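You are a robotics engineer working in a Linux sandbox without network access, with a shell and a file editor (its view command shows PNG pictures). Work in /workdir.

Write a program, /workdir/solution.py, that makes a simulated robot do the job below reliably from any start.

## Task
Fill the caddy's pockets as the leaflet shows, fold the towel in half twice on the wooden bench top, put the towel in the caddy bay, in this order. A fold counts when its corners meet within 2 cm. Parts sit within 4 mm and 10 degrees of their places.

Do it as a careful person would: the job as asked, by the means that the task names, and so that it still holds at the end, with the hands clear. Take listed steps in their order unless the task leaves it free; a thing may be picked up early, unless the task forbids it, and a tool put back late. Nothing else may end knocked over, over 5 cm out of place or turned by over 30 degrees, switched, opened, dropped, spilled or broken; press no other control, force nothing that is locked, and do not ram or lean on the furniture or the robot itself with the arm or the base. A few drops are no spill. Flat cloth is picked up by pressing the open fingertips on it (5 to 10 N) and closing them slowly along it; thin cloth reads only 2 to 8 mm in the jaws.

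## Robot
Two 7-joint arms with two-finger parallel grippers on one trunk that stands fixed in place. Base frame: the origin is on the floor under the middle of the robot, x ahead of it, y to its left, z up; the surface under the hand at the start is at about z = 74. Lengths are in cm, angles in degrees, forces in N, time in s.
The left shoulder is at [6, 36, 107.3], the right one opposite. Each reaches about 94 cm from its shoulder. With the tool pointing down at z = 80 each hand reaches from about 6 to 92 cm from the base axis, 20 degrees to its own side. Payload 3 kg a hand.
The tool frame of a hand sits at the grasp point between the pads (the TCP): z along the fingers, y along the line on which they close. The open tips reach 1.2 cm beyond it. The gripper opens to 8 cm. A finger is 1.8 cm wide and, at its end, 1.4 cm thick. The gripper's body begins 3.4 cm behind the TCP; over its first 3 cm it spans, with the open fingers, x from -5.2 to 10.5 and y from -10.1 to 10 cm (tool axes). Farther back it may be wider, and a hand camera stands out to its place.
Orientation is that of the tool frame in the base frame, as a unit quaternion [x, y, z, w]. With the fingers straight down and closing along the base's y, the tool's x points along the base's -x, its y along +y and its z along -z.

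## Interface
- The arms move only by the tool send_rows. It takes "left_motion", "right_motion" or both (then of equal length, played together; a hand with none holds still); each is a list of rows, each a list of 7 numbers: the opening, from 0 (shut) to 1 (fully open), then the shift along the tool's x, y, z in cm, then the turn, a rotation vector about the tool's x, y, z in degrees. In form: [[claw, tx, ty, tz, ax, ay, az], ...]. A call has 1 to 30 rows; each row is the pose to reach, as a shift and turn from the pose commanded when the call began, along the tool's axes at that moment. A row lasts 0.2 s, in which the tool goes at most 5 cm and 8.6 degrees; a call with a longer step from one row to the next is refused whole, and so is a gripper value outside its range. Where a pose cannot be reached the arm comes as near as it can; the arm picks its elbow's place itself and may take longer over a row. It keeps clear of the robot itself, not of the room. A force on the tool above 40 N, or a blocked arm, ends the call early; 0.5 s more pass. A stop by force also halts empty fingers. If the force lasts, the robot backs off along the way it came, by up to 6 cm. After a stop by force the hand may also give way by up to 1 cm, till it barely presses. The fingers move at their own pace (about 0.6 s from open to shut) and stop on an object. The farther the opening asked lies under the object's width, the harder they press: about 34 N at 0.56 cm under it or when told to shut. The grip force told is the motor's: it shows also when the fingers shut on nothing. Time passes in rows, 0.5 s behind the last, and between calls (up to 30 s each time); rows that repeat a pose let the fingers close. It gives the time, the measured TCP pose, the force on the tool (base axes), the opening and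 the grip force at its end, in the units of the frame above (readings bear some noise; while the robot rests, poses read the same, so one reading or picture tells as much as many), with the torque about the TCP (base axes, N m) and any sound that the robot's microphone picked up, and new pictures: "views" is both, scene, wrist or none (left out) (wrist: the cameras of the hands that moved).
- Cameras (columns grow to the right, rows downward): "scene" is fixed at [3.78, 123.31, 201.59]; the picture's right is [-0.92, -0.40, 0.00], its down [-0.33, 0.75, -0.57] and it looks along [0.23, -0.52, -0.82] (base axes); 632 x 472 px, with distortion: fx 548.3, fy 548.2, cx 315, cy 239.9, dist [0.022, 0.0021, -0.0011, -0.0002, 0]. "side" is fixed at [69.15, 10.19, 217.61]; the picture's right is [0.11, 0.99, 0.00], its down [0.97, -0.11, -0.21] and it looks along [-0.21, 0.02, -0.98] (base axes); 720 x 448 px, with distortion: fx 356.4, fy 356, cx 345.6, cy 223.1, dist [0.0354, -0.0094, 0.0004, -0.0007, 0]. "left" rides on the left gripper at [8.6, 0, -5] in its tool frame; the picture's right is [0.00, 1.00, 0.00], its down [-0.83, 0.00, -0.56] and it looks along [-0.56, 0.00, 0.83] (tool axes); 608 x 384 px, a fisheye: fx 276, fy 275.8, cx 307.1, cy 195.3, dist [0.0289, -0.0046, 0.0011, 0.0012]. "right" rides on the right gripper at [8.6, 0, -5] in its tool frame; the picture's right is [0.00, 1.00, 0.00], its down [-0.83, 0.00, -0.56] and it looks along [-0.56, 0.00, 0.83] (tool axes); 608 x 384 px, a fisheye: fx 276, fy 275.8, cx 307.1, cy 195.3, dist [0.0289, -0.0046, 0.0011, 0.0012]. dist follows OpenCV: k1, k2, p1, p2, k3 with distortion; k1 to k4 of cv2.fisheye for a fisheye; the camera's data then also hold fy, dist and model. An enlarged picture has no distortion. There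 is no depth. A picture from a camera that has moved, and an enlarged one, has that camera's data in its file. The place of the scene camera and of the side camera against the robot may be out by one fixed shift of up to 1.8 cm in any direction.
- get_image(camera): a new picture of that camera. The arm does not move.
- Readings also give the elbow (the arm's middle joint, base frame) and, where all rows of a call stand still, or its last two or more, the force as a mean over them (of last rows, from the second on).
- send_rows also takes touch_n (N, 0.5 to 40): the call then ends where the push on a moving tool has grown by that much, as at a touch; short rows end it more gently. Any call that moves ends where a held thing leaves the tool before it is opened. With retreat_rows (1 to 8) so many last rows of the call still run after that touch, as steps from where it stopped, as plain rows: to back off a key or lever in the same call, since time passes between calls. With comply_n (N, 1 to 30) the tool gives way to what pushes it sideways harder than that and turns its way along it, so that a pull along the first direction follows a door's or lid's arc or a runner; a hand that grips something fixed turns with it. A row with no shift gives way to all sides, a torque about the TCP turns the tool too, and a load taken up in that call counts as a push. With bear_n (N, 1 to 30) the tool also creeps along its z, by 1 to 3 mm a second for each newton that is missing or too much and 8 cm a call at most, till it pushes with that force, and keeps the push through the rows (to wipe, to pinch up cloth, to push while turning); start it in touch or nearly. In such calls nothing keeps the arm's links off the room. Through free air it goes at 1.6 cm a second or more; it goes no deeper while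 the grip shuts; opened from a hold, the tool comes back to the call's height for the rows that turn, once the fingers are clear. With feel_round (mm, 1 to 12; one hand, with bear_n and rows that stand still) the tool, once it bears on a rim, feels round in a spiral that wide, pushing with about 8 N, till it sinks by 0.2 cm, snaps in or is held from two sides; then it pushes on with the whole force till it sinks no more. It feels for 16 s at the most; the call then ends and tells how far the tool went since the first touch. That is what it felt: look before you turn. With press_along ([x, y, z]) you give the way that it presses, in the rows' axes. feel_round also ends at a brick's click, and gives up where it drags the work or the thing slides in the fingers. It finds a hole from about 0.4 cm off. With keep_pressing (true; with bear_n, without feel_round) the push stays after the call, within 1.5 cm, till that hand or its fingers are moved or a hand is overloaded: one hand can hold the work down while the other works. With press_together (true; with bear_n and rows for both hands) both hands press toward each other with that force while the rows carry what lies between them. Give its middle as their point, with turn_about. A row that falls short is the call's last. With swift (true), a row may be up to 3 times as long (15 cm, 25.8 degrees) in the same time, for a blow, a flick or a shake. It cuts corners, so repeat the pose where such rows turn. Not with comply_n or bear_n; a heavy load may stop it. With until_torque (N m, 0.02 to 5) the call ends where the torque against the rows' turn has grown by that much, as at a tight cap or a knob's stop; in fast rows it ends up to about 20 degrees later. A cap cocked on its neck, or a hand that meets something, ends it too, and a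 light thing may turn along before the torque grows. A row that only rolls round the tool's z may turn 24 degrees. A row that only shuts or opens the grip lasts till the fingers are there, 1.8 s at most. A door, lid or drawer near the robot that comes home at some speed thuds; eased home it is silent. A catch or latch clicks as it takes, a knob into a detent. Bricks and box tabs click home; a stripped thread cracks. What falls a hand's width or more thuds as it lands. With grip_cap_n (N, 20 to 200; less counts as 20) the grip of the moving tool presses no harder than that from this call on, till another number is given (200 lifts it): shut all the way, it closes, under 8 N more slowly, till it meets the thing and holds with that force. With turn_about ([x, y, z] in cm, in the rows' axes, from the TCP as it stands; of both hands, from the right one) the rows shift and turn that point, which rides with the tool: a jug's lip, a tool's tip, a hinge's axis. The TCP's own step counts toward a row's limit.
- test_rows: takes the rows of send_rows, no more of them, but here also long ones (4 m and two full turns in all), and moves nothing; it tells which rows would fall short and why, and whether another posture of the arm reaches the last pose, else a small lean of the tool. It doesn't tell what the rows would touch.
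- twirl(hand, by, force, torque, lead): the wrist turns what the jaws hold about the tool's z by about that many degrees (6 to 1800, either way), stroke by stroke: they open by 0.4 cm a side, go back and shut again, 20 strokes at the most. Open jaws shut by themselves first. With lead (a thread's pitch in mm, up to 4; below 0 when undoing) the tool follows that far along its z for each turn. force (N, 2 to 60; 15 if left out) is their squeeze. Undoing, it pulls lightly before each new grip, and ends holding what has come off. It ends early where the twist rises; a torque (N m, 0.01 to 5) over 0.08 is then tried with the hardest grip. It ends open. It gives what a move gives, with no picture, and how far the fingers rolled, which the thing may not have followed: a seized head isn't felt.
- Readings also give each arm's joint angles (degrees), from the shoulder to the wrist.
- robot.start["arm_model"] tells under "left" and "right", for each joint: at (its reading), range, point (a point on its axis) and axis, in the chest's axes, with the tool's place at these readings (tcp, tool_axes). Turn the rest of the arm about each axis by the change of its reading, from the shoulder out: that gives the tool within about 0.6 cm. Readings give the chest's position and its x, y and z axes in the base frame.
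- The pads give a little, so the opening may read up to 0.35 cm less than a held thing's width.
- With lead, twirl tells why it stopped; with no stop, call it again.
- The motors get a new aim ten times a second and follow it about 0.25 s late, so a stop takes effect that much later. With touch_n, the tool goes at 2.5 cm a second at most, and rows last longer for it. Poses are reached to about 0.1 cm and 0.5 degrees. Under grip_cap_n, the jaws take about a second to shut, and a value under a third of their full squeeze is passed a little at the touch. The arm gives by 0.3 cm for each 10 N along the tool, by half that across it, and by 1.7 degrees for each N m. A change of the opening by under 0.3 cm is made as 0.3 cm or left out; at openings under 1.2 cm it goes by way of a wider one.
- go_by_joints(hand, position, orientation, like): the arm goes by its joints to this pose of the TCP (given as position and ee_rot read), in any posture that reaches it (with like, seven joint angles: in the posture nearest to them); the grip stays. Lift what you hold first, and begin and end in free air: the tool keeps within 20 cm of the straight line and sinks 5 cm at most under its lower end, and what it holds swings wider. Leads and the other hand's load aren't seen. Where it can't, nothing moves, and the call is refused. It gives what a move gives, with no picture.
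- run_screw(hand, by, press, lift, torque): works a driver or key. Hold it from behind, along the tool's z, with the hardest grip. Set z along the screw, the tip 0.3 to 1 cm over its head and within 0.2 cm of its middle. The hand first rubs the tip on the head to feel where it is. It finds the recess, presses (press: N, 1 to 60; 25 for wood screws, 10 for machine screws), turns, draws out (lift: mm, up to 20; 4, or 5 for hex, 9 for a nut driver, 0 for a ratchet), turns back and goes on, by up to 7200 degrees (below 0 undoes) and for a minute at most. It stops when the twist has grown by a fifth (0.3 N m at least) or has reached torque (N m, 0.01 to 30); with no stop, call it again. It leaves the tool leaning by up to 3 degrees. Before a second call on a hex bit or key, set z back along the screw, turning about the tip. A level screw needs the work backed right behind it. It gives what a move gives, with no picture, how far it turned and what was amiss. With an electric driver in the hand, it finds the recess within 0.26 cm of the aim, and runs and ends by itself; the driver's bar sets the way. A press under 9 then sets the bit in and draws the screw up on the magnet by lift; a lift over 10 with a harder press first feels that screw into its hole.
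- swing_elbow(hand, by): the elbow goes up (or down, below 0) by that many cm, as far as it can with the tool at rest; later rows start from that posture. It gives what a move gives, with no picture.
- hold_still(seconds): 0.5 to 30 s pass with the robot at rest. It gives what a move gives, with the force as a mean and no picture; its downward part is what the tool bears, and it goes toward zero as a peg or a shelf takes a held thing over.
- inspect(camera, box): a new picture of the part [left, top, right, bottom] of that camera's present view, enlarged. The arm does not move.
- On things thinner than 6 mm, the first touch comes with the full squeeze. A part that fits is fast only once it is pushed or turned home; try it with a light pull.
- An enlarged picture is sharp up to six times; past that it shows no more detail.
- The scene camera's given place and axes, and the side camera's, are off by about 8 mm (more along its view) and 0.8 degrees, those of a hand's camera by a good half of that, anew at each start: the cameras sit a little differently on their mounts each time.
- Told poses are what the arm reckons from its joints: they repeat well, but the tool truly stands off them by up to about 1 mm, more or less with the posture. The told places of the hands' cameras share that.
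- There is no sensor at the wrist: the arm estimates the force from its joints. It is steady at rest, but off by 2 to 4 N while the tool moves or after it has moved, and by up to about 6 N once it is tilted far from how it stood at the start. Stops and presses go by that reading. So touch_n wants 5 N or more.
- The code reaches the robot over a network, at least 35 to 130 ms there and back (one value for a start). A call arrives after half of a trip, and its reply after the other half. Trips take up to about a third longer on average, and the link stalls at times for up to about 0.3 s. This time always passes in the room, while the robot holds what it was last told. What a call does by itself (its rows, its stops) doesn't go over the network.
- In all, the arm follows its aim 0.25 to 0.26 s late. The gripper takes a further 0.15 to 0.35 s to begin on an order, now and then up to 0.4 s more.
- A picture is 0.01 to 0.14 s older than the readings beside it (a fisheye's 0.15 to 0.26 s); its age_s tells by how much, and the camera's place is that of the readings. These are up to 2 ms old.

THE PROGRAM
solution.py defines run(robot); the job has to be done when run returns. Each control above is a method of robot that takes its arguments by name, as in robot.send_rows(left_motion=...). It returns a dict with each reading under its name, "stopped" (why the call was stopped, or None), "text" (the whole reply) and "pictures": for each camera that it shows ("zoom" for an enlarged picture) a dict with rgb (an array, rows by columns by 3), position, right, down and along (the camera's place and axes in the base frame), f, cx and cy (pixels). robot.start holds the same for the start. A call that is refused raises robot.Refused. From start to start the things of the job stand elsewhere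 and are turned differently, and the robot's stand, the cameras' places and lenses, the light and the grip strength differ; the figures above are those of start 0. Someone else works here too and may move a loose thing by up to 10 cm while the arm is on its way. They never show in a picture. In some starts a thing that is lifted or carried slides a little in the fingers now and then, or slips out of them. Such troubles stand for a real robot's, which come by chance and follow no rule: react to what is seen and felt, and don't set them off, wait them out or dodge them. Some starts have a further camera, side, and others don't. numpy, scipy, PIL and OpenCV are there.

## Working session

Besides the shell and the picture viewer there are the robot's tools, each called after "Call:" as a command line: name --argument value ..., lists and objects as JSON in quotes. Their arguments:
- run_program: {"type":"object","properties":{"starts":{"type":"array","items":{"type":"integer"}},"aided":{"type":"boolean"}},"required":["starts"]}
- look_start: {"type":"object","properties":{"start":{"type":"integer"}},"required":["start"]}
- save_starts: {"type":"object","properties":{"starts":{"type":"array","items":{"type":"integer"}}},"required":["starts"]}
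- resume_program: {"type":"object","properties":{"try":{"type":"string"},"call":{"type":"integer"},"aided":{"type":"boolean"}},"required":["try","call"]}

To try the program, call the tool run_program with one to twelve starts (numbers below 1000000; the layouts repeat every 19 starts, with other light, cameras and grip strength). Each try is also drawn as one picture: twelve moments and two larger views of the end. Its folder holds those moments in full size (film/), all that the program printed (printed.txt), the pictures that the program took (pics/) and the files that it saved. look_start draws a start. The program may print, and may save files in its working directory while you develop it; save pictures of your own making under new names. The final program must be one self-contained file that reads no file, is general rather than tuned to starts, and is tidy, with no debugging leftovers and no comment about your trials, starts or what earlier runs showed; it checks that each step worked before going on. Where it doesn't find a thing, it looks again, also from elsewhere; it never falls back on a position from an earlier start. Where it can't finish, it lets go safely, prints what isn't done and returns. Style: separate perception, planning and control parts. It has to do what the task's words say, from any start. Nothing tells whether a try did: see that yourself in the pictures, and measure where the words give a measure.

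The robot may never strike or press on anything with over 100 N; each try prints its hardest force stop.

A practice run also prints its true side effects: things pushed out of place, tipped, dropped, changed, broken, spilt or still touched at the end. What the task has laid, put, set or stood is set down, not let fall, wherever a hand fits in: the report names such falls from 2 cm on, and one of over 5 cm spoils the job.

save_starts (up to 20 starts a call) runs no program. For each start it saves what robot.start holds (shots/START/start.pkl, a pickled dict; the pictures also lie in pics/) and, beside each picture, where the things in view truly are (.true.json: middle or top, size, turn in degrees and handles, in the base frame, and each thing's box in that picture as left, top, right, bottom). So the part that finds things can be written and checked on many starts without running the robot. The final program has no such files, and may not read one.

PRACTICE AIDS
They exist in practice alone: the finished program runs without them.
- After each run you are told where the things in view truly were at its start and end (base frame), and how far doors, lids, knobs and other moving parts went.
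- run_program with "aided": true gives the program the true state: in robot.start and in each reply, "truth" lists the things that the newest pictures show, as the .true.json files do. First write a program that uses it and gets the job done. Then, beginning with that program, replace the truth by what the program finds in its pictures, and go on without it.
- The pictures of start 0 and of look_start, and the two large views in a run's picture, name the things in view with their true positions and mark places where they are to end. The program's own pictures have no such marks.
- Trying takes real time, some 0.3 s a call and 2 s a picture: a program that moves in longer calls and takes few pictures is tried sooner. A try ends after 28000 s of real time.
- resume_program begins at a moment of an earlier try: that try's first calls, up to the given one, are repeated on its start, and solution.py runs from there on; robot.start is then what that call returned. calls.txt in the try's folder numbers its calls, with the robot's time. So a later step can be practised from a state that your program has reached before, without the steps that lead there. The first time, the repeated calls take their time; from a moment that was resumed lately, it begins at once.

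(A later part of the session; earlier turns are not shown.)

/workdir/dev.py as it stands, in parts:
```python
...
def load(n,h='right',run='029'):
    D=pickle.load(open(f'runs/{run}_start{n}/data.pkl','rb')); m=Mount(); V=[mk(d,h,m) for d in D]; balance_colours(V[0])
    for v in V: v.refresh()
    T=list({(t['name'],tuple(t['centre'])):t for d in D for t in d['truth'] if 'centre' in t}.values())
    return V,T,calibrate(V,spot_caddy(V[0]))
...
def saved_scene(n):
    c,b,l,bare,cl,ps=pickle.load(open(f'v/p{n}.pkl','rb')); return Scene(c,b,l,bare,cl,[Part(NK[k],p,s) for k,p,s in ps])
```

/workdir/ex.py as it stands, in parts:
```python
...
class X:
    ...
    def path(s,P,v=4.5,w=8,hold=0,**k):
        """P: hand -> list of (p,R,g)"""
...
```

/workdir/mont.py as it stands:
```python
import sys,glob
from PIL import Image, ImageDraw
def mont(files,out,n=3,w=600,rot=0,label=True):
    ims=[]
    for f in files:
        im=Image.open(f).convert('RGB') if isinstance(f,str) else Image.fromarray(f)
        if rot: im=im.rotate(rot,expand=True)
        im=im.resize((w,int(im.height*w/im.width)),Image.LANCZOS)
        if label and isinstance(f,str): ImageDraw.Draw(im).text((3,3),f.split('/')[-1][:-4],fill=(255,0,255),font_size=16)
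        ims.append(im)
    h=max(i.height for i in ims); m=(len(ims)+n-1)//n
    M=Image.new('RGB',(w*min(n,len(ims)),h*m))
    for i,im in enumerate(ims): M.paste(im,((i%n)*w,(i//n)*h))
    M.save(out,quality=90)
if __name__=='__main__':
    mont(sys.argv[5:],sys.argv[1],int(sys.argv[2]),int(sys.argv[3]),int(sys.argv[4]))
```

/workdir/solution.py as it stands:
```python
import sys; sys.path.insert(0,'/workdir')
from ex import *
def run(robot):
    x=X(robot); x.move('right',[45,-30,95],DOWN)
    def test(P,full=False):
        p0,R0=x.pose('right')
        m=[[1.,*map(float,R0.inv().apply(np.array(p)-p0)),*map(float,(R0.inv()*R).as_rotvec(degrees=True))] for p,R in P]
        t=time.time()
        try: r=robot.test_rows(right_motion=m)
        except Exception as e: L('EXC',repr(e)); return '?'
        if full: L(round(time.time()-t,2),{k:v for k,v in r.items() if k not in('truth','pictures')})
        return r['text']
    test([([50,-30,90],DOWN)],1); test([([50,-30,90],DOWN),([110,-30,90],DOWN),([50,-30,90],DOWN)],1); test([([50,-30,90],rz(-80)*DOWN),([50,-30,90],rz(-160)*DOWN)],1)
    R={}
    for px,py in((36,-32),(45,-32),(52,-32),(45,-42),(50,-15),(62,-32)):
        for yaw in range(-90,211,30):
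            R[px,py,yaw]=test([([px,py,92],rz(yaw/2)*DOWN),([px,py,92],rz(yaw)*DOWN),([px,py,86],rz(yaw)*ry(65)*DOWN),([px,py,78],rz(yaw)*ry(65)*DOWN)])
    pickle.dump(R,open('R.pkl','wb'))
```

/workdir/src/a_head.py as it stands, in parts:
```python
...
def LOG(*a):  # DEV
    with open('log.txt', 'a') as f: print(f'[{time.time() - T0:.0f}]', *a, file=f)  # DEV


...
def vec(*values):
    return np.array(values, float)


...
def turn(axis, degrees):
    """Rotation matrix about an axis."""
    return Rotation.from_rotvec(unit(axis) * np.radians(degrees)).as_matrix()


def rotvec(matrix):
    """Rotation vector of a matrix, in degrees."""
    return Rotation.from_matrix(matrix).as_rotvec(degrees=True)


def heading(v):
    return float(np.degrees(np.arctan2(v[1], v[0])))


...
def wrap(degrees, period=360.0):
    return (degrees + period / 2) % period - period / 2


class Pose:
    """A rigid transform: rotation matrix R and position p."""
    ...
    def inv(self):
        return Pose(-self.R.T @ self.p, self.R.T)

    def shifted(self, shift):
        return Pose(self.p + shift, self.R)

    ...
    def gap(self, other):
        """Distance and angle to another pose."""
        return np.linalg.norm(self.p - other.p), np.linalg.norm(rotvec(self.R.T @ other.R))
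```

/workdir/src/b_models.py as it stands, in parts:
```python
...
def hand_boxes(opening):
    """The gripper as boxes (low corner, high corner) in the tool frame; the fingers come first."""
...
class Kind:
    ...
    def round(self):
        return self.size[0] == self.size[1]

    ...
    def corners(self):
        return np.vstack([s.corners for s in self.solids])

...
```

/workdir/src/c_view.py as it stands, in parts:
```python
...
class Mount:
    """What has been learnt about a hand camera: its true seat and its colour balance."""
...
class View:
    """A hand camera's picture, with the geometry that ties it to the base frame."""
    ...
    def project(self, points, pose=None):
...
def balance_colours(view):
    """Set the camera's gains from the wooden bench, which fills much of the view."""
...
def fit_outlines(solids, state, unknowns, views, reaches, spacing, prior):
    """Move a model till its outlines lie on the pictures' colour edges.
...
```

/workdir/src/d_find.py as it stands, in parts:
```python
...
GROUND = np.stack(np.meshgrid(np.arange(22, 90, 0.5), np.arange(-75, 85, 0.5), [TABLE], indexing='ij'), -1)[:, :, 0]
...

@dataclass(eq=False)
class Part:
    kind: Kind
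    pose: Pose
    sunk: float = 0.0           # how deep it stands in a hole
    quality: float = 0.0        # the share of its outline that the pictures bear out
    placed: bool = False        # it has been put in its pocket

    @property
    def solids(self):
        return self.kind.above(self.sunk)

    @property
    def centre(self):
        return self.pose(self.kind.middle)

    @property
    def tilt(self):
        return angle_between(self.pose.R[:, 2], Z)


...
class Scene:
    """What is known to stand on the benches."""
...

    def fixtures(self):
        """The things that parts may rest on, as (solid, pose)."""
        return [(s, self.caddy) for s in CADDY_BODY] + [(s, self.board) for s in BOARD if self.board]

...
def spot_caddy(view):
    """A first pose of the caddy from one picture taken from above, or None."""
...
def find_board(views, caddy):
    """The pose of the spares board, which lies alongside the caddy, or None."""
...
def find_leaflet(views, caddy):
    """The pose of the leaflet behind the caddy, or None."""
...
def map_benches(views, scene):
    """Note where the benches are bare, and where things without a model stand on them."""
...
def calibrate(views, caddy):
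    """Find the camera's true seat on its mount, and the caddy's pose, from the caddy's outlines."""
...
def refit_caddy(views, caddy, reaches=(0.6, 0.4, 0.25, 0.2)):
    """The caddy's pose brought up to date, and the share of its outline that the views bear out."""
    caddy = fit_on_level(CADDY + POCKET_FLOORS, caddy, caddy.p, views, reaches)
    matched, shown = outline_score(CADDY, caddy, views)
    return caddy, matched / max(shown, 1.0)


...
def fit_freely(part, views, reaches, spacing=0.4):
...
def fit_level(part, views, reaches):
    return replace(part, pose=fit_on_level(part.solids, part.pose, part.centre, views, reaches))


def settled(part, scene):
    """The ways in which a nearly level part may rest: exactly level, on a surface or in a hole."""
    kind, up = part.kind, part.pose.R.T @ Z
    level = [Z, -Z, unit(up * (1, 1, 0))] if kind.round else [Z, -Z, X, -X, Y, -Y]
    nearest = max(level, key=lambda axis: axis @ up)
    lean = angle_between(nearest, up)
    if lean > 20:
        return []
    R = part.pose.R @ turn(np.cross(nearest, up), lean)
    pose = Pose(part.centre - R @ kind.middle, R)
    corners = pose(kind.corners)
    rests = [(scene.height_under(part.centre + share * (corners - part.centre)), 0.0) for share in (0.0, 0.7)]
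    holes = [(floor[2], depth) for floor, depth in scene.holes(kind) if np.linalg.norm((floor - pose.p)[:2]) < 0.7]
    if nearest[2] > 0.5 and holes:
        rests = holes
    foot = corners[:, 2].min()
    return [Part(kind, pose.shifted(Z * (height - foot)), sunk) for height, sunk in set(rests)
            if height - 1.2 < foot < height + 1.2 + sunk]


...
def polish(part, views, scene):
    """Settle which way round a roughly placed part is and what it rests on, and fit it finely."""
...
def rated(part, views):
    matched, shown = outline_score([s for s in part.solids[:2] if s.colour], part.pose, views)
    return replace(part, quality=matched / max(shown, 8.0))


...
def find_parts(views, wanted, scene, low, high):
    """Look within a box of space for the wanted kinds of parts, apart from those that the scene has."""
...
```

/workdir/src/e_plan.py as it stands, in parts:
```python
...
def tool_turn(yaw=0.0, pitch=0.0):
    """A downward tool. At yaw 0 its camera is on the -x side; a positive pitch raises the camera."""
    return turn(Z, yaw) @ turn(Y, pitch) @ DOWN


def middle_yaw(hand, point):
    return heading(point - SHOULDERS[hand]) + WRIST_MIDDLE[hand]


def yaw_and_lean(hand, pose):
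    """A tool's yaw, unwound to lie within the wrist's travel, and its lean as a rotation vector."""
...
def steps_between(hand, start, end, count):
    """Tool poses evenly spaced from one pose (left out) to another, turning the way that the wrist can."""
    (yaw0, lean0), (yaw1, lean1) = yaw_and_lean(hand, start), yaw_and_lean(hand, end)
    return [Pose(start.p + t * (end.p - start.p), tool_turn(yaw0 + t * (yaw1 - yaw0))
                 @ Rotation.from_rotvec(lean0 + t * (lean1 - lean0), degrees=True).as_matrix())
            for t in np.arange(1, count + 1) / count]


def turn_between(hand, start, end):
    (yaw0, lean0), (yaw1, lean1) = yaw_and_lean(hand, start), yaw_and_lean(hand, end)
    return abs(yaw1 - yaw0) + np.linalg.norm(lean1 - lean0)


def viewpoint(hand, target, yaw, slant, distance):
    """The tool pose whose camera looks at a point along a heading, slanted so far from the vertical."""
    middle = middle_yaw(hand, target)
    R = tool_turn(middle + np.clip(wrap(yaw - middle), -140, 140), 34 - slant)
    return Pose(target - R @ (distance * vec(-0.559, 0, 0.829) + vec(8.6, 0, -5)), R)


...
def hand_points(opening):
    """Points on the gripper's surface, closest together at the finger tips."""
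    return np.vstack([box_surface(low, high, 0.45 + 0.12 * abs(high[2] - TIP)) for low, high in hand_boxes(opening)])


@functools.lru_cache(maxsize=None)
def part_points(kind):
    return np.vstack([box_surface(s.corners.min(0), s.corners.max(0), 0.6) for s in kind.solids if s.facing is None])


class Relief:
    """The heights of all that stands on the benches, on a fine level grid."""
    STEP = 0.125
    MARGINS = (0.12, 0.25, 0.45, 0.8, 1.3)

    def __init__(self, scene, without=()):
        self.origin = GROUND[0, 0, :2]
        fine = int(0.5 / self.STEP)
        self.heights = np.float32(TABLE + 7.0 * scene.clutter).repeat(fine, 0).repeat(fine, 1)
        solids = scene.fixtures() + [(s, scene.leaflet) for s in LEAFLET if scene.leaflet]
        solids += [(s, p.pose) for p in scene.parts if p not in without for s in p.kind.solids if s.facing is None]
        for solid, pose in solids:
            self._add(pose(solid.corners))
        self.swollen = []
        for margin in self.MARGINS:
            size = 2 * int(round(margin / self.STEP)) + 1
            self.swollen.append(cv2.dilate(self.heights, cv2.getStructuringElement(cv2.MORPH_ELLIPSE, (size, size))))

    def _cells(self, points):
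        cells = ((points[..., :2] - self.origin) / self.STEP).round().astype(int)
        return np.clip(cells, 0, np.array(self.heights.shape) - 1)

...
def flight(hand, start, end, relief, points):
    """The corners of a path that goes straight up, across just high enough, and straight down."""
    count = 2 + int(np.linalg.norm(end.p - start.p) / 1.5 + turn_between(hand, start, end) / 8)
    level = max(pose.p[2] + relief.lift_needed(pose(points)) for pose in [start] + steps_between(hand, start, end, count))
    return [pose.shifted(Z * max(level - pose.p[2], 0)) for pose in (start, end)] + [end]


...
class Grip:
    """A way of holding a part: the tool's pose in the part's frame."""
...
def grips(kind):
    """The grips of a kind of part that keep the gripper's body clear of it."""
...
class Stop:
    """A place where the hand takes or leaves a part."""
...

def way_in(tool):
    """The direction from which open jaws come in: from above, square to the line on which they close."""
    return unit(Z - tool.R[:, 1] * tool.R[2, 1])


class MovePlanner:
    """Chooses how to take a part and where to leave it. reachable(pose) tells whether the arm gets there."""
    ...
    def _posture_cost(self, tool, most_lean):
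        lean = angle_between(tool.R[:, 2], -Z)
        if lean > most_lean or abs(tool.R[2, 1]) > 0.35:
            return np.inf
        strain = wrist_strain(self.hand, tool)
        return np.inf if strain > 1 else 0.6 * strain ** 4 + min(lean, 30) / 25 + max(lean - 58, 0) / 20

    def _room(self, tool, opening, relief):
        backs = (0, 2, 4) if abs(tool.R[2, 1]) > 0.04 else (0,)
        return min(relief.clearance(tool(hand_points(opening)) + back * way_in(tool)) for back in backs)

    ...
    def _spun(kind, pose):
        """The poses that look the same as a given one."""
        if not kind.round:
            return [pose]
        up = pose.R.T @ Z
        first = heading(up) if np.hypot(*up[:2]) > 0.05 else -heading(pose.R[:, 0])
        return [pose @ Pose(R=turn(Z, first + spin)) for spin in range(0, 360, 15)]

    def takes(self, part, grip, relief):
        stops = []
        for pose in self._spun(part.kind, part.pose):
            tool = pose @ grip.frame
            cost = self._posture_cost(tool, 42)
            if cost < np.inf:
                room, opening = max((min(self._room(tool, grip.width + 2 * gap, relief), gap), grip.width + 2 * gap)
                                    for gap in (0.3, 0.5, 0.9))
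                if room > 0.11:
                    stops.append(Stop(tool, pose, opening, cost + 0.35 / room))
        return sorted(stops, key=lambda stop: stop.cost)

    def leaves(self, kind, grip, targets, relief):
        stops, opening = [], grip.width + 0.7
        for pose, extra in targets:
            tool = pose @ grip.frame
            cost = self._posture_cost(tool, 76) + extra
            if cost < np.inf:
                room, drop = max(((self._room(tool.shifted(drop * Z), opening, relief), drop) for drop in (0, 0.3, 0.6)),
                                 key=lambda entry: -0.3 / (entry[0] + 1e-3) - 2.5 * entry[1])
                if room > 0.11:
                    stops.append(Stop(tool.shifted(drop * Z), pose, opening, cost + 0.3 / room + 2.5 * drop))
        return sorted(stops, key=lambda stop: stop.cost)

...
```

```bash
cd /workdir; python - <<'E'
p='src/e_plan.py'; s=open(p).read()
a=s.index("@dataclass(eq=False)\nclass Move:"); b=s.index("def way_in")
s=s[:a]+'''@dataclass(eq=False)
class Move:
    part: Part
    grip: Grip
    take: Stop
    leave: Stop
    pocket: tuple = None    # None: the part is only set aside


'''+s[b:]
a=s.index("    def leaves(")
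s=s[:a]+'''    def leaves(self, grip, targets, relief, most_lean):
        stops, opening = [], grip.width + 0.7
        for pose, extra in targets:
            tool = pose @ grip.frame
            cost = self._posture_cost(tool, most_lean) + extra
            if cost < np.inf:
                rooms = [(self._room(tool.shifted(drop * Z), opening, relief), drop) for drop in (0, 0.2, 0.4, 0.7)]
                rooms = [(0.3 / room + 2.5 * drop, drop) for room, drop in rooms if room > 0.11]
                if rooms:
                    stops.append(Stop(tool.shifted(min(rooms)[1] * Z), pose, opening, cost + min(rooms)[0]))
        return sorted(stops, key=lambda stop: stop.cost)

    def free_spots(self, near, relief):
        """A few bare places on the benches with room around them, not far from a point, with their costs."""
        fine = int(0.5 / relief.STEP)
        room = ndimage.distance_transform_edt(relief.heights[::fine, ::fine] < TABLE + 0.3) / 2
        firm = ndimage.distance_transform_edt(self.scene.bare & (GROUND[..., 0] > BENCH_EDGE)) / 2
        cost = np.linalg.norm(GROUND - near, axis=-1) / 25 + np.maximum(12 - room, 0) / 3
        cost[(room < 5) | (firm < 4.5) | (abs(GROUND[..., 0] - 50) > 12)] = np.inf
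        cost[GROUND[..., 1] > self.scene.caddy.p[1]] = np.inf
        spots = []
        while len(spots) < 2 and cost.min() < np.inf:
            spots.append((GROUND.reshape(-1, 3)[cost.argmin()], cost.min()))
            cost[np.linalg.norm(GROUND - spots[-1][0], axis=-1) < 7] = np.inf
        return spots

    def resting_places(self, part, attitudes, relief):
        """Poses on free spots, with their costs, in some attitudes turned about the vertical."""
        kind, targets = part.kind, []
        for (spot, cost), attitude, yaw in itertools.product(self.free_spots(part.centre, relief), attitudes,
                                                             range(0, 360, 20)):
            R = turn(Z, yaw) @ attitude
            pose = Pose(spot - R @ kind.middle * (1, 1, 0) - Z * (kind.corners @ R[2]).min(), R)
            # The next grip is easiest with the top, or else the long side, pointing away from the caddy.
            pointer = R[:, 2] if abs(R[2, 2]) < 0.5 else None if kind.round else R[:, 0]
            targets.append((pose, cost + (0 if pointer is None else (wrap(heading(pointer) + 90) / 110) ** 4)))
        return targets

    def destinations(self, part, pocket, relief):
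        """Where a part may go, best first: home, upright on a free spot, lying on a free spot."""
        if pocket:
            yield pocket, [(pose, 0.0) for pose in self._spun(part.kind, self.scene.goal(pocket))], 33
        yield None, self.resting_places(part, [np.eye(3)], relief), 78
        lying = [turn(Y, 90), turn(Y, -90)] + [turn(X, 90), turn(X, -90)] * (not part.kind.round)
        yield None, self.resting_places(part, lying, relief), 78

    def move_part(self, part, pocket):
        """The cheapest move of a part to its pocket or, failing that, to a free spot; or None."""
        relief = Relief(self.scene, without=[part])
        takes = [(grip, self.takes(part, grip, relief)) for grip in grips(part.kind)]
        for home, targets, most_lean in self.destinations(part, pocket, relief):
            moves = [Move(part, grip, take, leave, home) for grip, stops in takes if stops
                     for leave in self.leaves(grip, targets, relief, most_lean)[:12] for take in stops[:8]]
            for move in sorted(moves, key=lambda move: move.grip.cost + move.take.cost + move.leave.cost):
                if self.reachable(move.take.tool) and self.reachable(move.leave.tool):
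                    LOG('plan', part.kind.name, 'HOME' if home else 'ASIDE', f'grip {move.grip.cost:.2f} take {move.take.cost:.2f} leave {move.leave.cost:.2f}', move.grip.frame, 'w', move.grip.width, 'open', round(move.take.opening, 2), '\\n    take', move.take.tool, 'leave', move.leave.tool, 'drop', round((move.leave.tool.p - move.leave.part(move.grip.frame.p))[2], 2))  # DEV
                    return move
        return None

    def next_move(self, part, pocket):
        """A move of a part toward its pocket, or of a neighbour that stands in the way; or None."""
        move = self.move_part(part, pocket)
        for other in sorted(self.scene.parts, key=lambda other: np.linalg.norm(other.centre - part.centre))[1:]:
            if not move and not self.scene.is_home(other) and np.linalg.norm(other.centre - part.centre) < 14:
                move = self.move_part(other, None)
        return move

    def revised(self, move, grip, tool):
        """A move that is under way, planned anew for the grip as it has turned out; or None."""
        relief = Relief(self.scene, without=[move.part])
        for home, targets, most_lean in self.destinations(move.part, move.pocket, relief):
            stops = self.leaves(grip, targets, relief, most_lean + 5)
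            for stop in sorted(stops, key=lambda stop: stop.cost + turn_between(self.hand, tool, stop.tool) / 30
                               + np.linalg.norm(tool.p - stop.tool.p) / 5):
                if self.reachable(stop.tool):
                    return replace(move, grip=grip, leave=stop, pocket=home)
        return None
'''
s=s.replace('''        up = pose.R.T @ Z
        first = heading(up) if np.hypot(*up[:2]) > 0.05 else -heading(pose.R[:, 0])
''','''        up = pose.R.T @ Z
        first = heading(up) if np.hypot(*up[:2]) > 0.05 else -heading(pose.R[:, 0])
''')
open(p,'w').write(s)
p='src/d_find.py'; s=open(p).read()
s=s.replace("    placed: bool = False        # it has been put in its pocket\n","    examined: bool = False      # it has been looked at from close by since it last moved\n")
s=s.replace('''    def fixtures(self):''','''    def holds(self, pocket, part):
        """Does the part sit in this pocket, the right way round?"""
        distance, angle = self.goal(pocket).gap(part.pose)
        return part.kind is pocket[0] and distance < 0.45 and (part.tilt if part.kind.round else angle) < 10

    def is_filled(self, pocket):
        return any(self.holds(pocket, part) for part in self.parts)

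    def is_home(self, part):
        return any(self.holds(pocket, part) for pocket in POCKETS)

    def move_caddy(self, pose):
        """Take over a new pose of the caddy, with the parts that are in it."""
        for part in [part for part in self.parts if self.is_home(part)]:
            part.pose = pose @ self.caddy.inv() @ part.pose
        self.caddy = pose

    def fixtures(self):''')
s=s.replace('''def settled(''','''def fit_held(kind, held, views):
    """The pose of a part in the tool frame, and its quality; the jaws leave it three shifts and a pitch."""
    tool, cameras = views[0].tool, [v.pose for v in views]

    def slipped(x):
        return Pose(x[:3], turn(Y, np.degrees(x[3]))) @ held

    fits = []
    for reaches in ((0.3, 0.2, 0.12), (1.0, 0.7, 0.4, 0.2, 0.12)):
        x = fit_outlines(kind.solids, lambda x: (tool @ slipped(x), cameras), 4, views, reaches, 0.15,
                         lambda x: x * (10, 10, 10, 40))
        fits.append((slipped(x), rated(Part(kind, tool @ slipped(x)), views).quality))
    return max(fits, key=lambda fit: fit[1])


def settled(''')
open(p,'w').write(s)
E
cat > src/f_control.py <<'E'


# ======================================================================================
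# Control: the arms and their cameras
# ======================================================================================

HANDS = ('left', 'right')


class Stuck(Exception):
    """A step of the job cannot be done."""


@dataclass
class Step:
    """A corner of a hand's path. What is left out stays as it is."""
    pose: Pose = None
    opening: float = None
    rows: int = 1           # at least so many rows are taken to get there


class Arms:
    """The robot's controls, in terms of poses in the base frame."""

    def __init__(self, robot):
        self.robot, self.reply = robot, robot.start
        self.openings = {hand: min(self.width(hand), OPEN) for hand in HANDS}
        self.mounts = {hand: Mount() for hand in HANDS}
        self.reach = {}

    def pose(self, hand):
        return Pose(self.reply[f'{hand}_position'], Rotation.from_quat(self.reply[f'{hand}_ee_rot']).as_matrix())

    def width(self, hand):
        return self.reply[f'{hand}_width']

    def force(self, hand):
        return vec(*self.reply.get(f'{hand}_mean force', self.reply[f'{hand}_wrist_force']))

    def _rows(self, hand, poses, openings):
        start = self.pose(hand).inv()
        return [[float(np.clip(opening / OPEN, 0, 1)), *map(float, (start @ pose).p), *map(float, rotvec(start.R @ pose.R))]
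                for pose, opening in zip(poses, openings)]

    def follow(self, paths, speed=4.5, spin=7.5, **options):
        """Lead one or both hands through their steps together. Tells whether they got to the end.

        speed (cm) and spin (degrees) limit each row; the options are those of send_rows.
        """
        poses, openings = {h: [self.pose(h)] for h in paths}, {h: [self.openings[h]] for h in paths}
        for steps in zip(*paths.values()):
            ends = {h: step.pose or poses[h][-1] for h, step in zip(paths, steps)}
            count = int(np.ceil(max([step.rows for step in steps]
                                    + [np.linalg.norm(ends[h].p - poses[h][-1].p) / speed for h in paths]
                                    + [turn_between(h, poses[h][-1], ends[h]) / spin for h in paths])))
            for hand, step in zip(paths, steps):
                poses[hand] += steps_between(hand, poses[hand][-1], ends[hand], count)
                last = openings[hand][-1]
                openings[hand] += list(np.linspace(last, last if step.opening is None else step.opening, count + 1)[1:])
        total = len(next(iter(poses.values()))) - 1
        for rows in np.array_split(np.arange(1, total + 1), (total + 29) // 30):
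            part = slice(rows[0], rows[-1] + 1)
            motions = {f'{h}_motion': self._rows(h, poses[h][part], openings[h][part]) for h in paths}
            try:
                self.reply = self.robot.send_rows(**motions, **options)
            except self.robot.Refused:
                LOG('REFUSED', __import__('sys').exc_info()[1])  # DEV
                return False
            self.openings.update({h: openings[h][rows[-1]] for h in paths})
            gaps = [self.pose(h).gap(poses[h][rows[-1]]) for h in paths]
            if VERBOSE or self.reply['stopped']: LOG('  ', self.reply['time_s'], (self.reply['stopped'] or '')[:60], *[f'{h[0]} {self.pose(h).p} F{self.force(h)} w{self.width(h)}' for h in paths], np.round(gaps, 2).tolist())  # DEV
            if self.reply['stopped'] or any(gap[0] > (3.0 if 'bear_n' in options else 0.8) or gap[1] > 4 for gap in gaps):
                if not self.reply['stopped']: LOG('   SHORT', np.round(gaps, 2).tolist(), [poses[h][rows[-1]] for h in paths], self.reply['text'][:200].replace('\n', ' | '))  # DEV
                return False
        return True

    def go(self, hand, *poses, opening=None, **options):
        return self.follow({hand: [Step(pose, opening) for pose in poses]}, **options)

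    def set_jaws(self, hand, opening):
        """Open or shut the jaws where the hand is, and return the width that they come to."""
        self.follow({hand: [Step(opening=opening)]})
        return self.width(hand)

    def can_reach(self, hand, pose):
        """Does the arm get to a pose by way of a point above it?"""
        key = (hand, *(pose.p / 3).round(), *(pose.R.ravel() * 6).round())
        if key not in self.reach:
            start = self.pose(hand)
            above = Pose((*pose.p[:2], max(pose.p[2], TABLE + 14)), pose.R)
            poses = steps_between(hand, start, above, 2 + int(turn_between(hand, start, above) / 45)) + [pose]
            try:
                answer = self.robot.test_rows(**{f'{hand}_motion': self._rows(hand, poses, [OPEN] * len(poses))})
                self.reach[key] = 'every row is in reach' in answer['text']
            except self.robot.Refused:
                self.reach[key] = False
            if not self.reach[key]: LOG('   out of reach', pose)  # DEV
        return self.reach[key]

    def _view(self, hand, picture):
        return View(picture, self.mounts[hand], self.pose(hand), self.width(hand))

    def look(self, hand):
        reply = self.robot.get_image(camera=hand)
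        self.truth = reply.get('truth')  # DEV
        return self._view(hand, reply['pictures'][hand])

    def look_closer(self, hand, view, points):
        """An enlarged picture of some points in the hand camera's present view."""
        uv, (rows, cols) = view.project(points), view.raw.shape[:2]
        middle, half = (uv.min(0) + uv.max(0)) / 2, max(np.ptp(uv, axis=0).max() / 2 + 15, 50)
        box = np.clip([*(middle - half), *(middle + half)], 0, [cols - 1, rows - 1] * 2)
        return self._view(hand, self.robot.inspect(camera=hand, box=[int(edge) for edge in box])['pictures']['zoom'])
E
cat > src/g_parts.py <<'E'


# ======================================================================================
# The job, first step: the parts go into their pockets
# ======================================================================================

PARKING = {'left': Pose((36, 62, 106), tool_turn(0)), 'right': Pose((36, -45, 106), tool_turn(0))}


class Kitting:
    """Fills the caddy's pockets with the right hand."""
    hand = 'right'

    def __init__(self, arms):
        self.arms, self.scene, self.planner = arms, None, None

    # ---- looking

    def fly(self, end, opening=None, load=None):
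        """Move over everything to a pose; load is a part in the jaws and its grip."""
        start = self.arms.pose(self.hand)
        points = hand_points(OPEN)
        if load:
            points = np.vstack([points, load[1].frame.inv()(part_points(load[0].kind))])
        relief = Relief(self.scene, without=load[:1] if load else ())
        up, across, _ = flight(self.hand, start, end, relief, points)
        return self.arms.follow({self.hand: [Step(up), Step(across, opening)]})

    def view_from(self, target, yaw, slant, distance):
        pose = viewpoint(self.hand, target, yaw, slant, distance)
        if self.scene and self.scene.clutter is not None:
            self.fly(pose, OPEN)
        else:
            self.arms.go(self.hand, pose, opening=OPEN)
        return self.arms.look(self.hand)

    def sight_caddy(self):
        """A picture from above that shows the caddy, and the caddy's rough pose."""
        for y in (-12, 10, -34):
            view = self.view_from(vec(50, y, TABLE), 0, 20, 42)
            if self.scene is None:
                balance_colours(view)
            caddy = spot_caddy(view)
            if caddy:
                return view, caddy
        raise Stuck('the caddy was not found')

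    def survey(self, side=0.0):
        """Look at the caddy and the spares from five sides and bring the scene up to date."""
        first, caddy = self.sight_caddy()
        middle = caddy((0, -20, 2)) + side * Y
        views = [first] + [self.view_from(middle + offset, *angles) for offset, *angles in
                           (((0, 0, 0), -60, 40, 32), ((-9, -1, 0), 30, 12, 27),
                            ((0, -2, 0), 90, 48, 32), ((11, -1, 0), 130, 15, 27))]
        if self.scene is None:
            self.scene = Scene(calibrate(views, caddy))
            self.scene.leaflet = find_leaflet(views, self.scene.caddy)
            self.planner = MovePlanner(self.hand, self.scene, functools.partial(self.arms.can_reach, self.hand))
        else:
            self.scene.move_caddy(refit_caddy(views, caddy, (1.5, 1.0, 0.6, 0.4, 0.25, 0.2))[0])
        scene = self.scene
        scene.board = find_board(views, scene.caddy)
        known = [polish(part, views, scene) for part in scene.parts]
        scene.parts = [part for part in known if part.quality > 0.4]
        missing = [kind for kind, _, _ in POCKETS]
        for part in scene.parts:
            missing.remove(part.kind)
        if missing:
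            y = scene.caddy.p[1]
            scene.parts += find_parts(views, missing, scene, (26, y - 52 + min(side, 0), TABLE + 0.3),
                                      (80, y + 15 + max(side, 0), TABLE + 9))
        map_benches(views, scene)
        LOG('survey', scene.caddy, 'mount', self.arms.mounts['right'].error, *[f'\n    {p.kind.name} {p.centre} T{p.tilt:.0f} y{heading(p.pose.R[:, 0]):.0f} q{p.quality:.2f} {"home" * scene.is_home(p)}' for p in scene.parts])  # DEV

    def examine(self, part):
        """Look at a part from both its ends and from above. Tells whether it is still there."""
        along = heading(part.pose.R[:, 2] if part.tilt > 10 else part.pose.R[:, 1])
        middle = middle_yaw(self.hand, part.centre)
        yaws = sorted((middle + wrap(along + offset - middle) for offset in (0, 180)),
                      reverse=yaw_and_lean(self.hand, self.arms.pose(self.hand))[0] > middle)
        views = [self.view_from(part.centre, yaw, slant, 21)
                 for yaw, slant in ((yaws[0], 45), (np.mean(yaws), 20), (yaws[1], 45))]
        seen = polish(fit_freely(part, views, (1.2, 0.8)), views, self.scene)
        LOG('examined', part.kind.name, seen.centre, f'T{seen.tilt:.0f} q{seen.quality:.2f}', seen.pose, 'moved', np.round(seen.pose.gap(part.pose), 2), TRUE(self.arms, seen))  # DEV
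        part.pose, part.sunk, part.examined = seen.pose, seen.sunk, seen.quality > 0.4
        return part.examined

    def choose_part(self, pocket):
        """The part that is to go into a pocket: one that stands upright and near it, if there is a choice."""
        for side in (0, -15, 15, None):
            spares = [p for p in self.scene.parts if p.kind is pocket[0] and not self.scene.is_home(p)]
            if spares or side is None:
                goal = self.scene.goal(pocket).p
                return min(spares, key=lambda p: p.tilt + np.linalg.norm(p.centre - goal), default=None)
            self.survey(side)

    # ---- handling

    def take(self, move):
        """Grip a part, after a last look at it. Tells whether it is in the jaws."""
        arms, hand, part, stop = self.arms, self.hand, move.part, move.take
        hover = stop.tool.shifted(7 * way_in(stop.tool))
        if not self.fly(hover, stop.opening):
            return False
        view = arms.look(hand)
        seen = rated(fit_level(part, [view], (0.6, 0.3, 0.2)), [view])
        shift = np.linalg.norm(seen.centre - part.centre)
        LOG('hover', seen.centre - part.centre, f'turn {seen.pose.gap(part.pose)[1]:.1f} q{seen.quality:.2f}', TRUE(arms, seen))  # DEV
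        if seen.quality < 0.3 or shift > 0.7:
            return False
        tool = seen.pose @ part.pose.inv() @ stop.tool
        arms.go(hand, tool.shifted(7 * way_in(tool)))
        arms.go(hand, tool, touch_n=8)
        if np.linalg.norm(arms.pose(hand).p - tool.p) < 0.4:
            width = arms.set_jaws(hand, 0)
            LOG('gripped', width, 'of', move.grip.width, 'off', arms.pose(hand).p - tool.p, arms.force(hand))  # DEV
            if abs(width - move.grip.width + 0.15) < 0.5:
                return True
            arms.set_jaws(hand, stop.opening)
        arms.go(hand, hover, speed=2)
        return False

    def measure_grip(self, move):
        """The grip as the camera shows it, or None if the part is gone; the caddy is checked on the way."""
        arms, hand, kind = self.arms, self.hand, move.part.kind
        if arms.width(hand) < 1.0:
            return None
        view = arms.look(hand)
        held = move.grip.frame.inv()
        close = arms.look_closer(hand, view, (view.tool @ held)(kind.corners))
        fitted, quality = fit_held(kind, held, [close])
        LOG('held', fitted.p - held.p, f'pitch {rotvec(fitted.R @ held.R.T)[1]:.1f} q{quality:.2f} w{arms.width(hand)}', TRUE(arms, Part(kind, view.tool @ fitted)))  # DEV
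        if move.pocket:
            caddy, share = refit_caddy([view], self.scene.caddy)
            LOG('caddy', caddy.p - self.scene.caddy.p, f'{heading(caddy.R[:, 0]):.2f} q{share:.2f}')  # DEV
            if share < 0.3:
                caddy, share = refit_caddy([view], spot_caddy(view) or caddy, (1.5, 1.0, 0.6, 0.4, 0.25, 0.2))
            if share >= 0.3:
                self.scene.move_caddy(caddy)
        return replace(move.grip, frame=fitted.inv()) if quality > 0.25 else move.grip

    def carry(self, move):
        """Bring a held part over its destination, planning anew if it has turned in the jaws."""
        for _ in range(3):
            self.fly(move.leave.tool, load=(move.part, move.grip))
            grip = self.measure_grip(move)
            if grip is None:
                return None
            move = self.planner.revised(move, grip, self.arms.pose(self.hand)) or replace(move, grip=grip, pocket=None)
            tool = self.arms.pose(self.hand)
            if np.linalg.norm((tool.p - move.leave.tool.p)[:2]) < 1.0 and tool.gap(move.leave.tool)[1] < 10:
                break
        return move

    def seat(self, move):
        """Lower a held part into its pocket. Tells whether it went in."""
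        arms, hand = self.arms, self.hand
        in_caddy = self.scene.caddy.inv() @ move.leave.part
        drop = (move.leave.tool.p - move.leave.part(move.grip.frame.p))[2]
        depth = FOAM_TOP - CADDY_FLOOR

        def tool_at(height):
            return (self.scene.caddy @ in_caddy @ move.grip.frame).shifted(Z * height)

        for _ in range(3):
            arms.go(hand, Pose((*tool_at(0).p[:2], arms.pose(hand).p[2]), tool_at(0).R), tool_at(depth + 0.7), speed=2)
            move.grip = self.measure_grip(move)
            if move.grip is None:
                return False
            arms.go(hand, tool_at(depth + 0.4))
            arms.go(hand, tool_at(drop), speed=0.4, touch_n=7)
            short = arms.pose(hand).p[2] - tool_at(drop).p[2]
            LOG('seat short', round(short, 2), arms.pose(hand).p - tool_at(drop).p, arms.force(hand))  # DEV
            if short + drop < 0.9:
                return True
        arms.go(hand, tool_at(depth + 1))
        return False

    def let_go(self, move):
        arms, hand = self.arms, self.hand
        arms.set_jaws(hand, arms.width(hand) + 0.85)
        arms.go(hand, arms.pose(hand).shifted(5 * Z), speed=2)

    def set_down(self, move):
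        self.arms.go(self.hand, move.leave.tool.shifted(Z), speed=2)
        self.arms.go(self.hand, move.leave.tool.shifted(-0.05 * Z), speed=0.3, touch_n=6)
        self.let_go(move)
        move.part.pose, move.part.sunk, move.part.examined = move.leave.part, 0.0, False

    def perform(self, move):
        """Carry out a move. Tells whether the part is seen to be where it should be afterwards."""
        move = self.take(move) and self.carry(move)
        if not move:
            return False
        part, pocket = move.part, move.pocket
        if pocket and not self.seat(move):
            move = move.grip and self.planner.revised(replace(move, pocket=None), move.grip, self.arms.pose(self.hand))
            move = move and self.carry(move)
            if not move:
                return False
            pocket = None
        if not pocket:
            self.set_down(move)
            return self.examine(part)
        self.let_go(move)
        view = self.arms.look(self.hand)
        self.scene.move_caddy(refit_caddy([view], self.scene.caddy)[0])
        part.pose, part.sunk = self.scene.goal(pocket), FOAM_TOP - CADDY_FLOOR
        seen = rated(fit_level(part, [view], (0.5, 0.3, 0.2)), [view])
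        LOG('placed', part.kind.name, seen.centre - part.centre, f'q{seen.quality:.2f}', TRUE(self.arms, seen))  # DEV
        return seen.quality > 0.3 and self.scene.holds(pocket, seen)

    def fill(self, pocket):
        for _ in range(8):
            if self.scene.is_filled(pocket):
                return
            part = self.choose_part(pocket)
            if self.scene.is_filled(pocket) or part is None:
                return
            if part.tilt > 3 and not part.examined and not self.examine(part):
                self.survey()
                continue
            move = self.planner.next_move(part, pocket)
            if not (move and self.perform(move)):
                LOG('FAILED' if move else 'NO MOVE', part.kind.name)  # DEV
                self.survey()

    def run(self):
        """Fill all pockets, and return the names of the parts that are not in them in the end."""
        self.arms.go('left', PARKING['left'])
        self.survey()
        for _ in range(2):
            for pocket in POCKETS:
                self.fill(pocket)
            self.survey()
            missing = [pocket[0].name for pocket in POCKETS if not self.scene.is_filled(pocket)]
            if not missing:
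                break
        return missing
E
cat >> src/a_head.py <<'E'
VERBOSE = False  # DEV
def TRUE(arms, part):  # DEV
    names = {'servo': 'spare servo', 'motor': 'spare motor', 'cell': 'purple cell'}  # DEV
    c = part.pose((part.kind.corners.min(0) + part.kind.corners.max(0)) / 2)  # DEV
    T = [t for t in getattr(arms, 'truth', None) or [] if t['name'] == names.get(part.kind.name, part.kind.name)]  # DEV
    t = min(T, key=lambda t: np.linalg.norm(c - t['centre']), default=None)  # DEV
    return f"| err {c - t['centre']} T{part.tilt:.1f}/{t['tilt']} y{wrap(heading(part.pose.R[:, 0]) - t['yaw']):.1f}" if t else ''  # DEV
E
cat > src/z_run.py <<'E'


def run(robot):
    arms = Arms(robot)
    LOG('missing', Kitting(arms).run(), arms.reply['time_s'])  # DEV
E
cat > build.py <<'E'
import glob,sys
final='final' in sys.argv
extra=[a for a in sys.argv[1:] if a.endswith('.py')]
files=sorted(glob.glob('/workdir/src/*.py'))
if extra: files=files[:-1]+extra
s=''.join(open(f).read() for f in files)
if final: s=''.join(l for l in s.splitlines(True) if not l.rstrip().endswith('# DEV'))
compile(s,'solution.py','exec'); open('/workdir/solution.py','w').write(s); print(len(s.splitlines()),'lines')
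E
cat > t16.py <<'E'
from dev import *
import dev,sys
def LG(*a):
    if len(sys.argv)<3: print(*a)
dev.LOG=LG
for n in map(int,sys.argv[1:]):
    sc=saved_scene(n); t=time.time(); o=[]
    for pocket in POCKETS:
        for it in range(5):
            part=min((p for p in sc.parts if p.kind is pocket[0] and not sc.is_home(p)),key=lambda p:p.tilt)
            m=MovePlanner('right',sc,lambda p:True).next_move(part,pocket)
            if m is None: o.append(part.kind.name[:4]+' NONE'); part.pose=sc.goal(pocket); break
            o.append(f"{m.part.kind.name[:4]}{'' if m.pocket else '>'}{m.take.cost:.1f}/{m.leave.cost:.1f}")
            m.part.pose=m.leave.part
            if m.pocket: break
    print(n,f'{time.time()-t:.0f}s',*o)
E
export OMP_NUM_THREADS=1; python build.py; python t16.py 19 20 21 22 23 24 > v/a.txt 2>&1 & python t16.py 25 27 28 29 31 33 > v/b.txt 2>&1; wait; cat v/a.txt v/b.txt
```

```text
1556 lines
19 11s batt>1.4/2.7 batt0.4/0.2 cell0.4/0.3 cell0.4/0.4 moto0.4/0.3 fuse0.4/0.4 grea0.4/0.2 serv0.4/1.3
20 9s batt0.4/0.3 cell0.4/0.3 cell0.4/0.4 moto0.4/0.3 serv>0.4/0.9 fuse NONE grea0.4/0.2 serv0.4/1.3
21 9s batt0.4/0.4 cell0.4/0.3 cell0.4/0.4 moto0.4/0.3 fuse0.4/0.4 grea0.4/0.2 serv>2.3/2.3 serv0.4/1.3
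22 10s batt0.4/0.3 cell0.4/0.3 cell>1.5/2.8 cell0.4/0.4 moto0.4/0.3 fuse>1.6/2.3 fuse0.5/0.4 grea0.4/0.4 serv0.4/1.3
23 11s batt0.5/0.3 cell>1.5/3.0 cell0.4/0.3 cell>1.3/2.6 cell0.4/0.4 moto0.4/0.3 fuse0.4/0.5 grea0.4/0.4 serv0.4/1.3
24 6s batt0.4/0.3 cell0.4/0.3 cell0.4/0.4 moto0.4/0.3 fuse1.0/0.5 grea0.4/0.2 serv0.4/1.3
25 12s batt0.4/0.2 cell0.4/0.3 cell0.4/0.4 moto>1.5/2.3 moto0.4/0.3 fuse>1.6/2.2 fuse0.4/0.4 grea0.4/0.2 serv0.4/1.3
27 8s batt0.7/0.2 cell0.4/0.2 cell0.4/0.4 moto0.4/0.3 fuse0.4/0.4 grea0.4/0.4 serv0.4/1.3
28 11s batt>1.4/2.8 batt0.4/0.2 cell1.9/0.6 cell>0.4/0.8 cell>1.3/2.3 cell0.4/0.4 moto0.4/0.3 fuse0.5/0.4 grea0.5/0.2 serv0.5/1.3
29 7s batt0.7/0.2 cell0.4/0.3 cell1.6/0.8 moto0.4/0.3 fuse0.5/0.4 grea>1.4/2.1 grea0.4/0.2 serv>2.3/2.3 serv0.4/1.3
31 5s batt0.4/0.3 cell0.4/0.3 cell0.4/0.4 moto0.4/0.3 fuse0.4/0.5 grea0.4/0.2 serv NONE
33 5s batt0.4/0.3 cell0.4/0.2 cell1.7/0.8 moto0.4/0.3 fuse0.4/0.4 grea0.4/0.2 serv0.4/1.3
```

```bash
cd /workdir; python - <<'E'
p='src/e_plan.py'; s=open(p).read()
a=s.index("@functools.lru_cache(maxsize=None)\ndef grips"); b=s.index("@dataclass(eq=False)\nclass Stop")
s=s[:a]+'''@functools.lru_cache(maxsize=None)
def grips(kind):
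    """The grips of a kind of part that keep the gripper's body clear of it."""
    frames, top, points = [], kind.size[2], part_points(kind)
    for spin in [0] if kind.round else [0, 90, 180, 270]:
        for pitch in (-90, -30, -20, -10, 0, 10, 20, 30, 50, 58, 66, 74, 90):
            steep = abs(pitch) > 40
            heights = np.arange(top - 0.2, top / 2 - 0.3, -0.45) if steep else top - vec(0.1, 0.4, 0.7, 1.1, 1.6)
            for height, back in itertools.product(heights, (0.0, 0.35, 0.65) if steep else (0.0,)):
                R = tool_turn(spin, pitch)
                shallow = max(0.8 - (top - height), 0)
                cost = 1.2 * shallow + 0.8 * back + 0.3 * (spin % 180 > 0) + 0.05 * (height - top / 2)
                frames.append((Pose(height * Z - back * R[:, 2], R), cost))
        for roll, back in itertools.product((-90, 90), (0.0, 0.35, 0.65)):      # by its top and its foot
            R = turn(Z, spin) @ turn(X, roll)
            frames.append((Pose(points[:, 2].max() / 2 * Z - back * R[:, 2], R), 2.0 + 0.8 * back))
    found = []
    for frame, cost in frames:
        local = frame.inv()(points)
        if not any(((local > low - 0.3) & (local < high + 0.3)).all(1).any() for low, high in hand_boxes(OPEN)[6:]):
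            found.append(Grip(frame, round(np.ptp(local[:, 1]), 2), cost))
    return found


'''+s[b:]
s=s.replace("for gap in (0.3, 0.5, 0.9))","for gap in np.minimum((0.3, 0.5, 0.9), (OPEN - grip.width) / 2))")
s=s.replace('''"""Where a part may go, best first: home, upright on a free spot, lying on a free spot."""''','''"""Where a part may go, best first: home, or on a free spot upright, lying, or tilted as it is."""''')
s=s.replace('''        yield None, self.resting_places(part, lying, relief), 78
''','''        yield None, self.resting_places(part, lying, relief), 78
        yield None, self.resting_places(part, [part.pose.R], relief), 78
''')
open(p,'w').write(s)
E
export OMP_NUM_THREADS=1; python build.py; python t16.py 20 31; python t16.py 31 | tail -8
```

```text
1561 lines
20 8s batt0.4/0.3 cell0.4/0.3 cell0.4/0.4 moto0.4/0.3 serv>0.4/0.9 fuse NONE grea0.4/0.2 serv0.4/1.3
31 5s batt0.4/0.3 cell0.4/0.3 cell0.4/0.4 moto0.4/0.3 fuse0.4/0.5 grea0.4/0.2 serv>1.6/2.6 serv0.4/1.3
    take <[ 35.71 -16.2   79.1 ] yaw -120.1 z [-0.  0. -1.]> leave <[47.73 -0.89 78.6 ] yaw 0.2 z [-0. -0. -1.]> drop 0.0
plan grease pot HOME grip 0.21 take 0.39 leave 0.24 <[0.  0.  4.3] yaw 180.0 z [ 0.  0. -1.]> w 3.34 open 5.14 
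    take <[ 53.1  -13.16  79.4 ] yaw -105.0 z [-0. -0. -1.]> leave <[42.73 -0.91 78.9 ] yaw -150.0 z [ 0.  0. -1.]> drop 0.0
plan servo ASIDE grip 0.34 take 1.55 leave 2.58 <[0.  0.  2.6] yaw 90.0 z [-0.   -0.5  -0.87]> w 5.4 open 7.2 
    take <[39.75 -6.48 76.83] yaw -89.8 z [-0.02 -0.06 -1.  ]> leave <[ 39.5 -29.5  76.6] yaw -50.0 z [-0.32  0.38 -0.87]> drop 0.0
plan servo HOME grip 1.23 take 0.42 leave 1.32 <[0.  0.  3.6] yaw 90.0 z [-0. -0. -1.]> w 5.4 open 7.2 
    take <[ 39.5 -29.5  77.6] yaw -50.0 z [-0.  0. -1.]> leave <[37.83 -0.93 78.4 ] yaw 0.2 z [-0. -0. -1.]> drop 0.2
31 6s batt0.4/0.3 cell0.4/0.3 cell0.4/0.4 moto0.4/0.3 fuse0.4/0.5 grea0.4/0.2 serv>1.6/2.6 serv0.4/1.3
```

```bash
cd /workdir; cat > t17.py <<'E'
from dev import *
sc=saved_scene(20); P=MovePlanner('right',sc,lambda p:True)
part=[p for p in sc.parts if p.kind is FUSES][0]; print(part.pose,part.centre)
rel=Relief(sc,[part])
im=cv2.applyColorMap(np.uint8(np.clip((rel.heights-74)*30,0,255)),cv2.COLORMAP_JET)[::-1,::-1,::-1].copy()
for c in rel._cells(part.pose(part_points(FUSES))): im[-1-c[0],-1-c[1]]=255
mont([im[:,300:]],'v/z.jpg',1,980)
for g in grips(FUSES):
    tool=part.pose@g.frame
    if P._posture_cost(tool,42)<99 and g.cost>1.9: print(g.frame,g.width,tool,P._room(tool,g.width+.6,rel))
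E
OMP_NUM_THREADS=1 python t17.py
```

```text
<[34.52 -7.79 75.13] yaw -138.4 z [-0.66  0.75 -0.  ]> [33.06 -6.14 75.13]
<[0.  0.  2.2] yaw 0.0 z [ 0. -1.  0.]> 4.4 <[33.06 -6.14 75.13] yaw -138.4 z [-0. -0. -1.]> 0.0
<[0.   0.35 2.2 ] yaw 0.0 z [ 0. -1.  0.]> 4.4 <[33.06 -6.14 75.48] yaw -138.4 z [-0. -0. -1.]> 0.0
<[0.   0.65 2.2 ] yaw 0.0 z [ 0. -1.  0.]> 4.4 <[33.06 -6.14 75.78] yaw -138.4 z [-0. -0. -1.]> 0.0
<[0.  0.  2.2] yaw 180.0 z [-0. -1.  0.]> 4.4 <[33.06 -6.14 75.13] yaw 41.6 z [-0. -0. -1.]> 0.0
<[0.   0.35 2.2 ] yaw 180.0 z [-0. -1.  0.]> 4.4 <[33.06 -6.14 75.48] yaw 41.6 z [-0. -0. -1.]> 0.0
<[0.   0.65 2.2 ] yaw 180.0 z [-0. -1.  0.]> 4.4 <[33.06 -6.14 75.78] yaw 41.6 z [-0. -0. -1.]> 0.0
```

View /workdir/v/z.jpg

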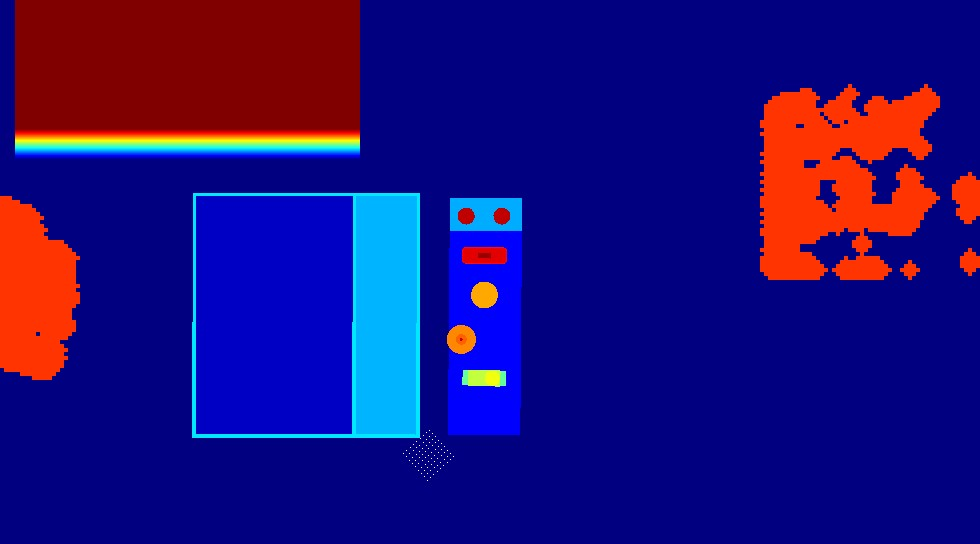

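```bash
cd /workdir; python - <<'E'
p='src/e_plan.py'; s=open(p).read()
s=s.replace('''    for spin in [0] if kind.round else [0, 90, 180, 270]:
''','''    for spin in [0] if kind.round else [0, 90, 180, 270]:
        sides = (0.0,) if kind.round or spin % 180 else (0.0, -1.2, 1.2)
''')
s=s.replace('''            for height, back in itertools.product(heights, (0.0, 0.35, 0.65) if steep else (0.0,)):
''','''            for height, back, side in itertools.product(heights, (0.0, 0.35, 0.65) if steep else (0.0,),
                                                        sides if pitch == 0 else (0.0,)):
''')
s=s.replace('''                cost = 1.2 * shallow + 0.8 * back + 0.3 * (spin % 180 > 0) + 0.05 * (height - top / 2)
                frames.append((Pose(height * Z - back * R[:, 2], R), cost))
        for roll, back in itertools.product((-90, 90), (0.0, 0.35, 0.65)):      # by its top and its foot''','''                cost = 1.2 * shallow + 0.8 * back + abs(side) + 0.3 * (spin % 180 > 0) + 0.05 * (height - top / 2)
                frames.append((Pose(height * Z + R @ (side, 0, -back), R), cost))
        for roll, back, side in itertools.product((-90, 90), (0.0, 0.35, 0.65), sides):     # by its top and its foot''')
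s=s.replace("Pose(points[:, 2].max() / 2 * Z - back * R[:, 2], R), 2.0 + 0.8 * back))","Pose(points[:, 2].max() / 2 * Z + R @ (side, 0, -back), R), 2.0 + 0.8 * back + abs(side)))")
open(p,'w').write(s)
E
export OMP_NUM_THREADS=1; python build.py; python t16.py 20 21
```

```text
1563 lines
20 6s batt0.4/0.3 cell0.4/0.3 cell0.4/0.4 moto0.4/0.3 fuse>2.9/1.3 fuse>1.6/1.9 fuse0.4/0.4 grea0.4/0.2 serv0.4/1.3
21 7s batt0.4/0.4 cell0.4/0.3 cell0.4/0.4 moto0.4/0.3 fuse0.4/0.4 grea0.4/0.2 serv>2.3/2.3 serv0.4/1.3
```

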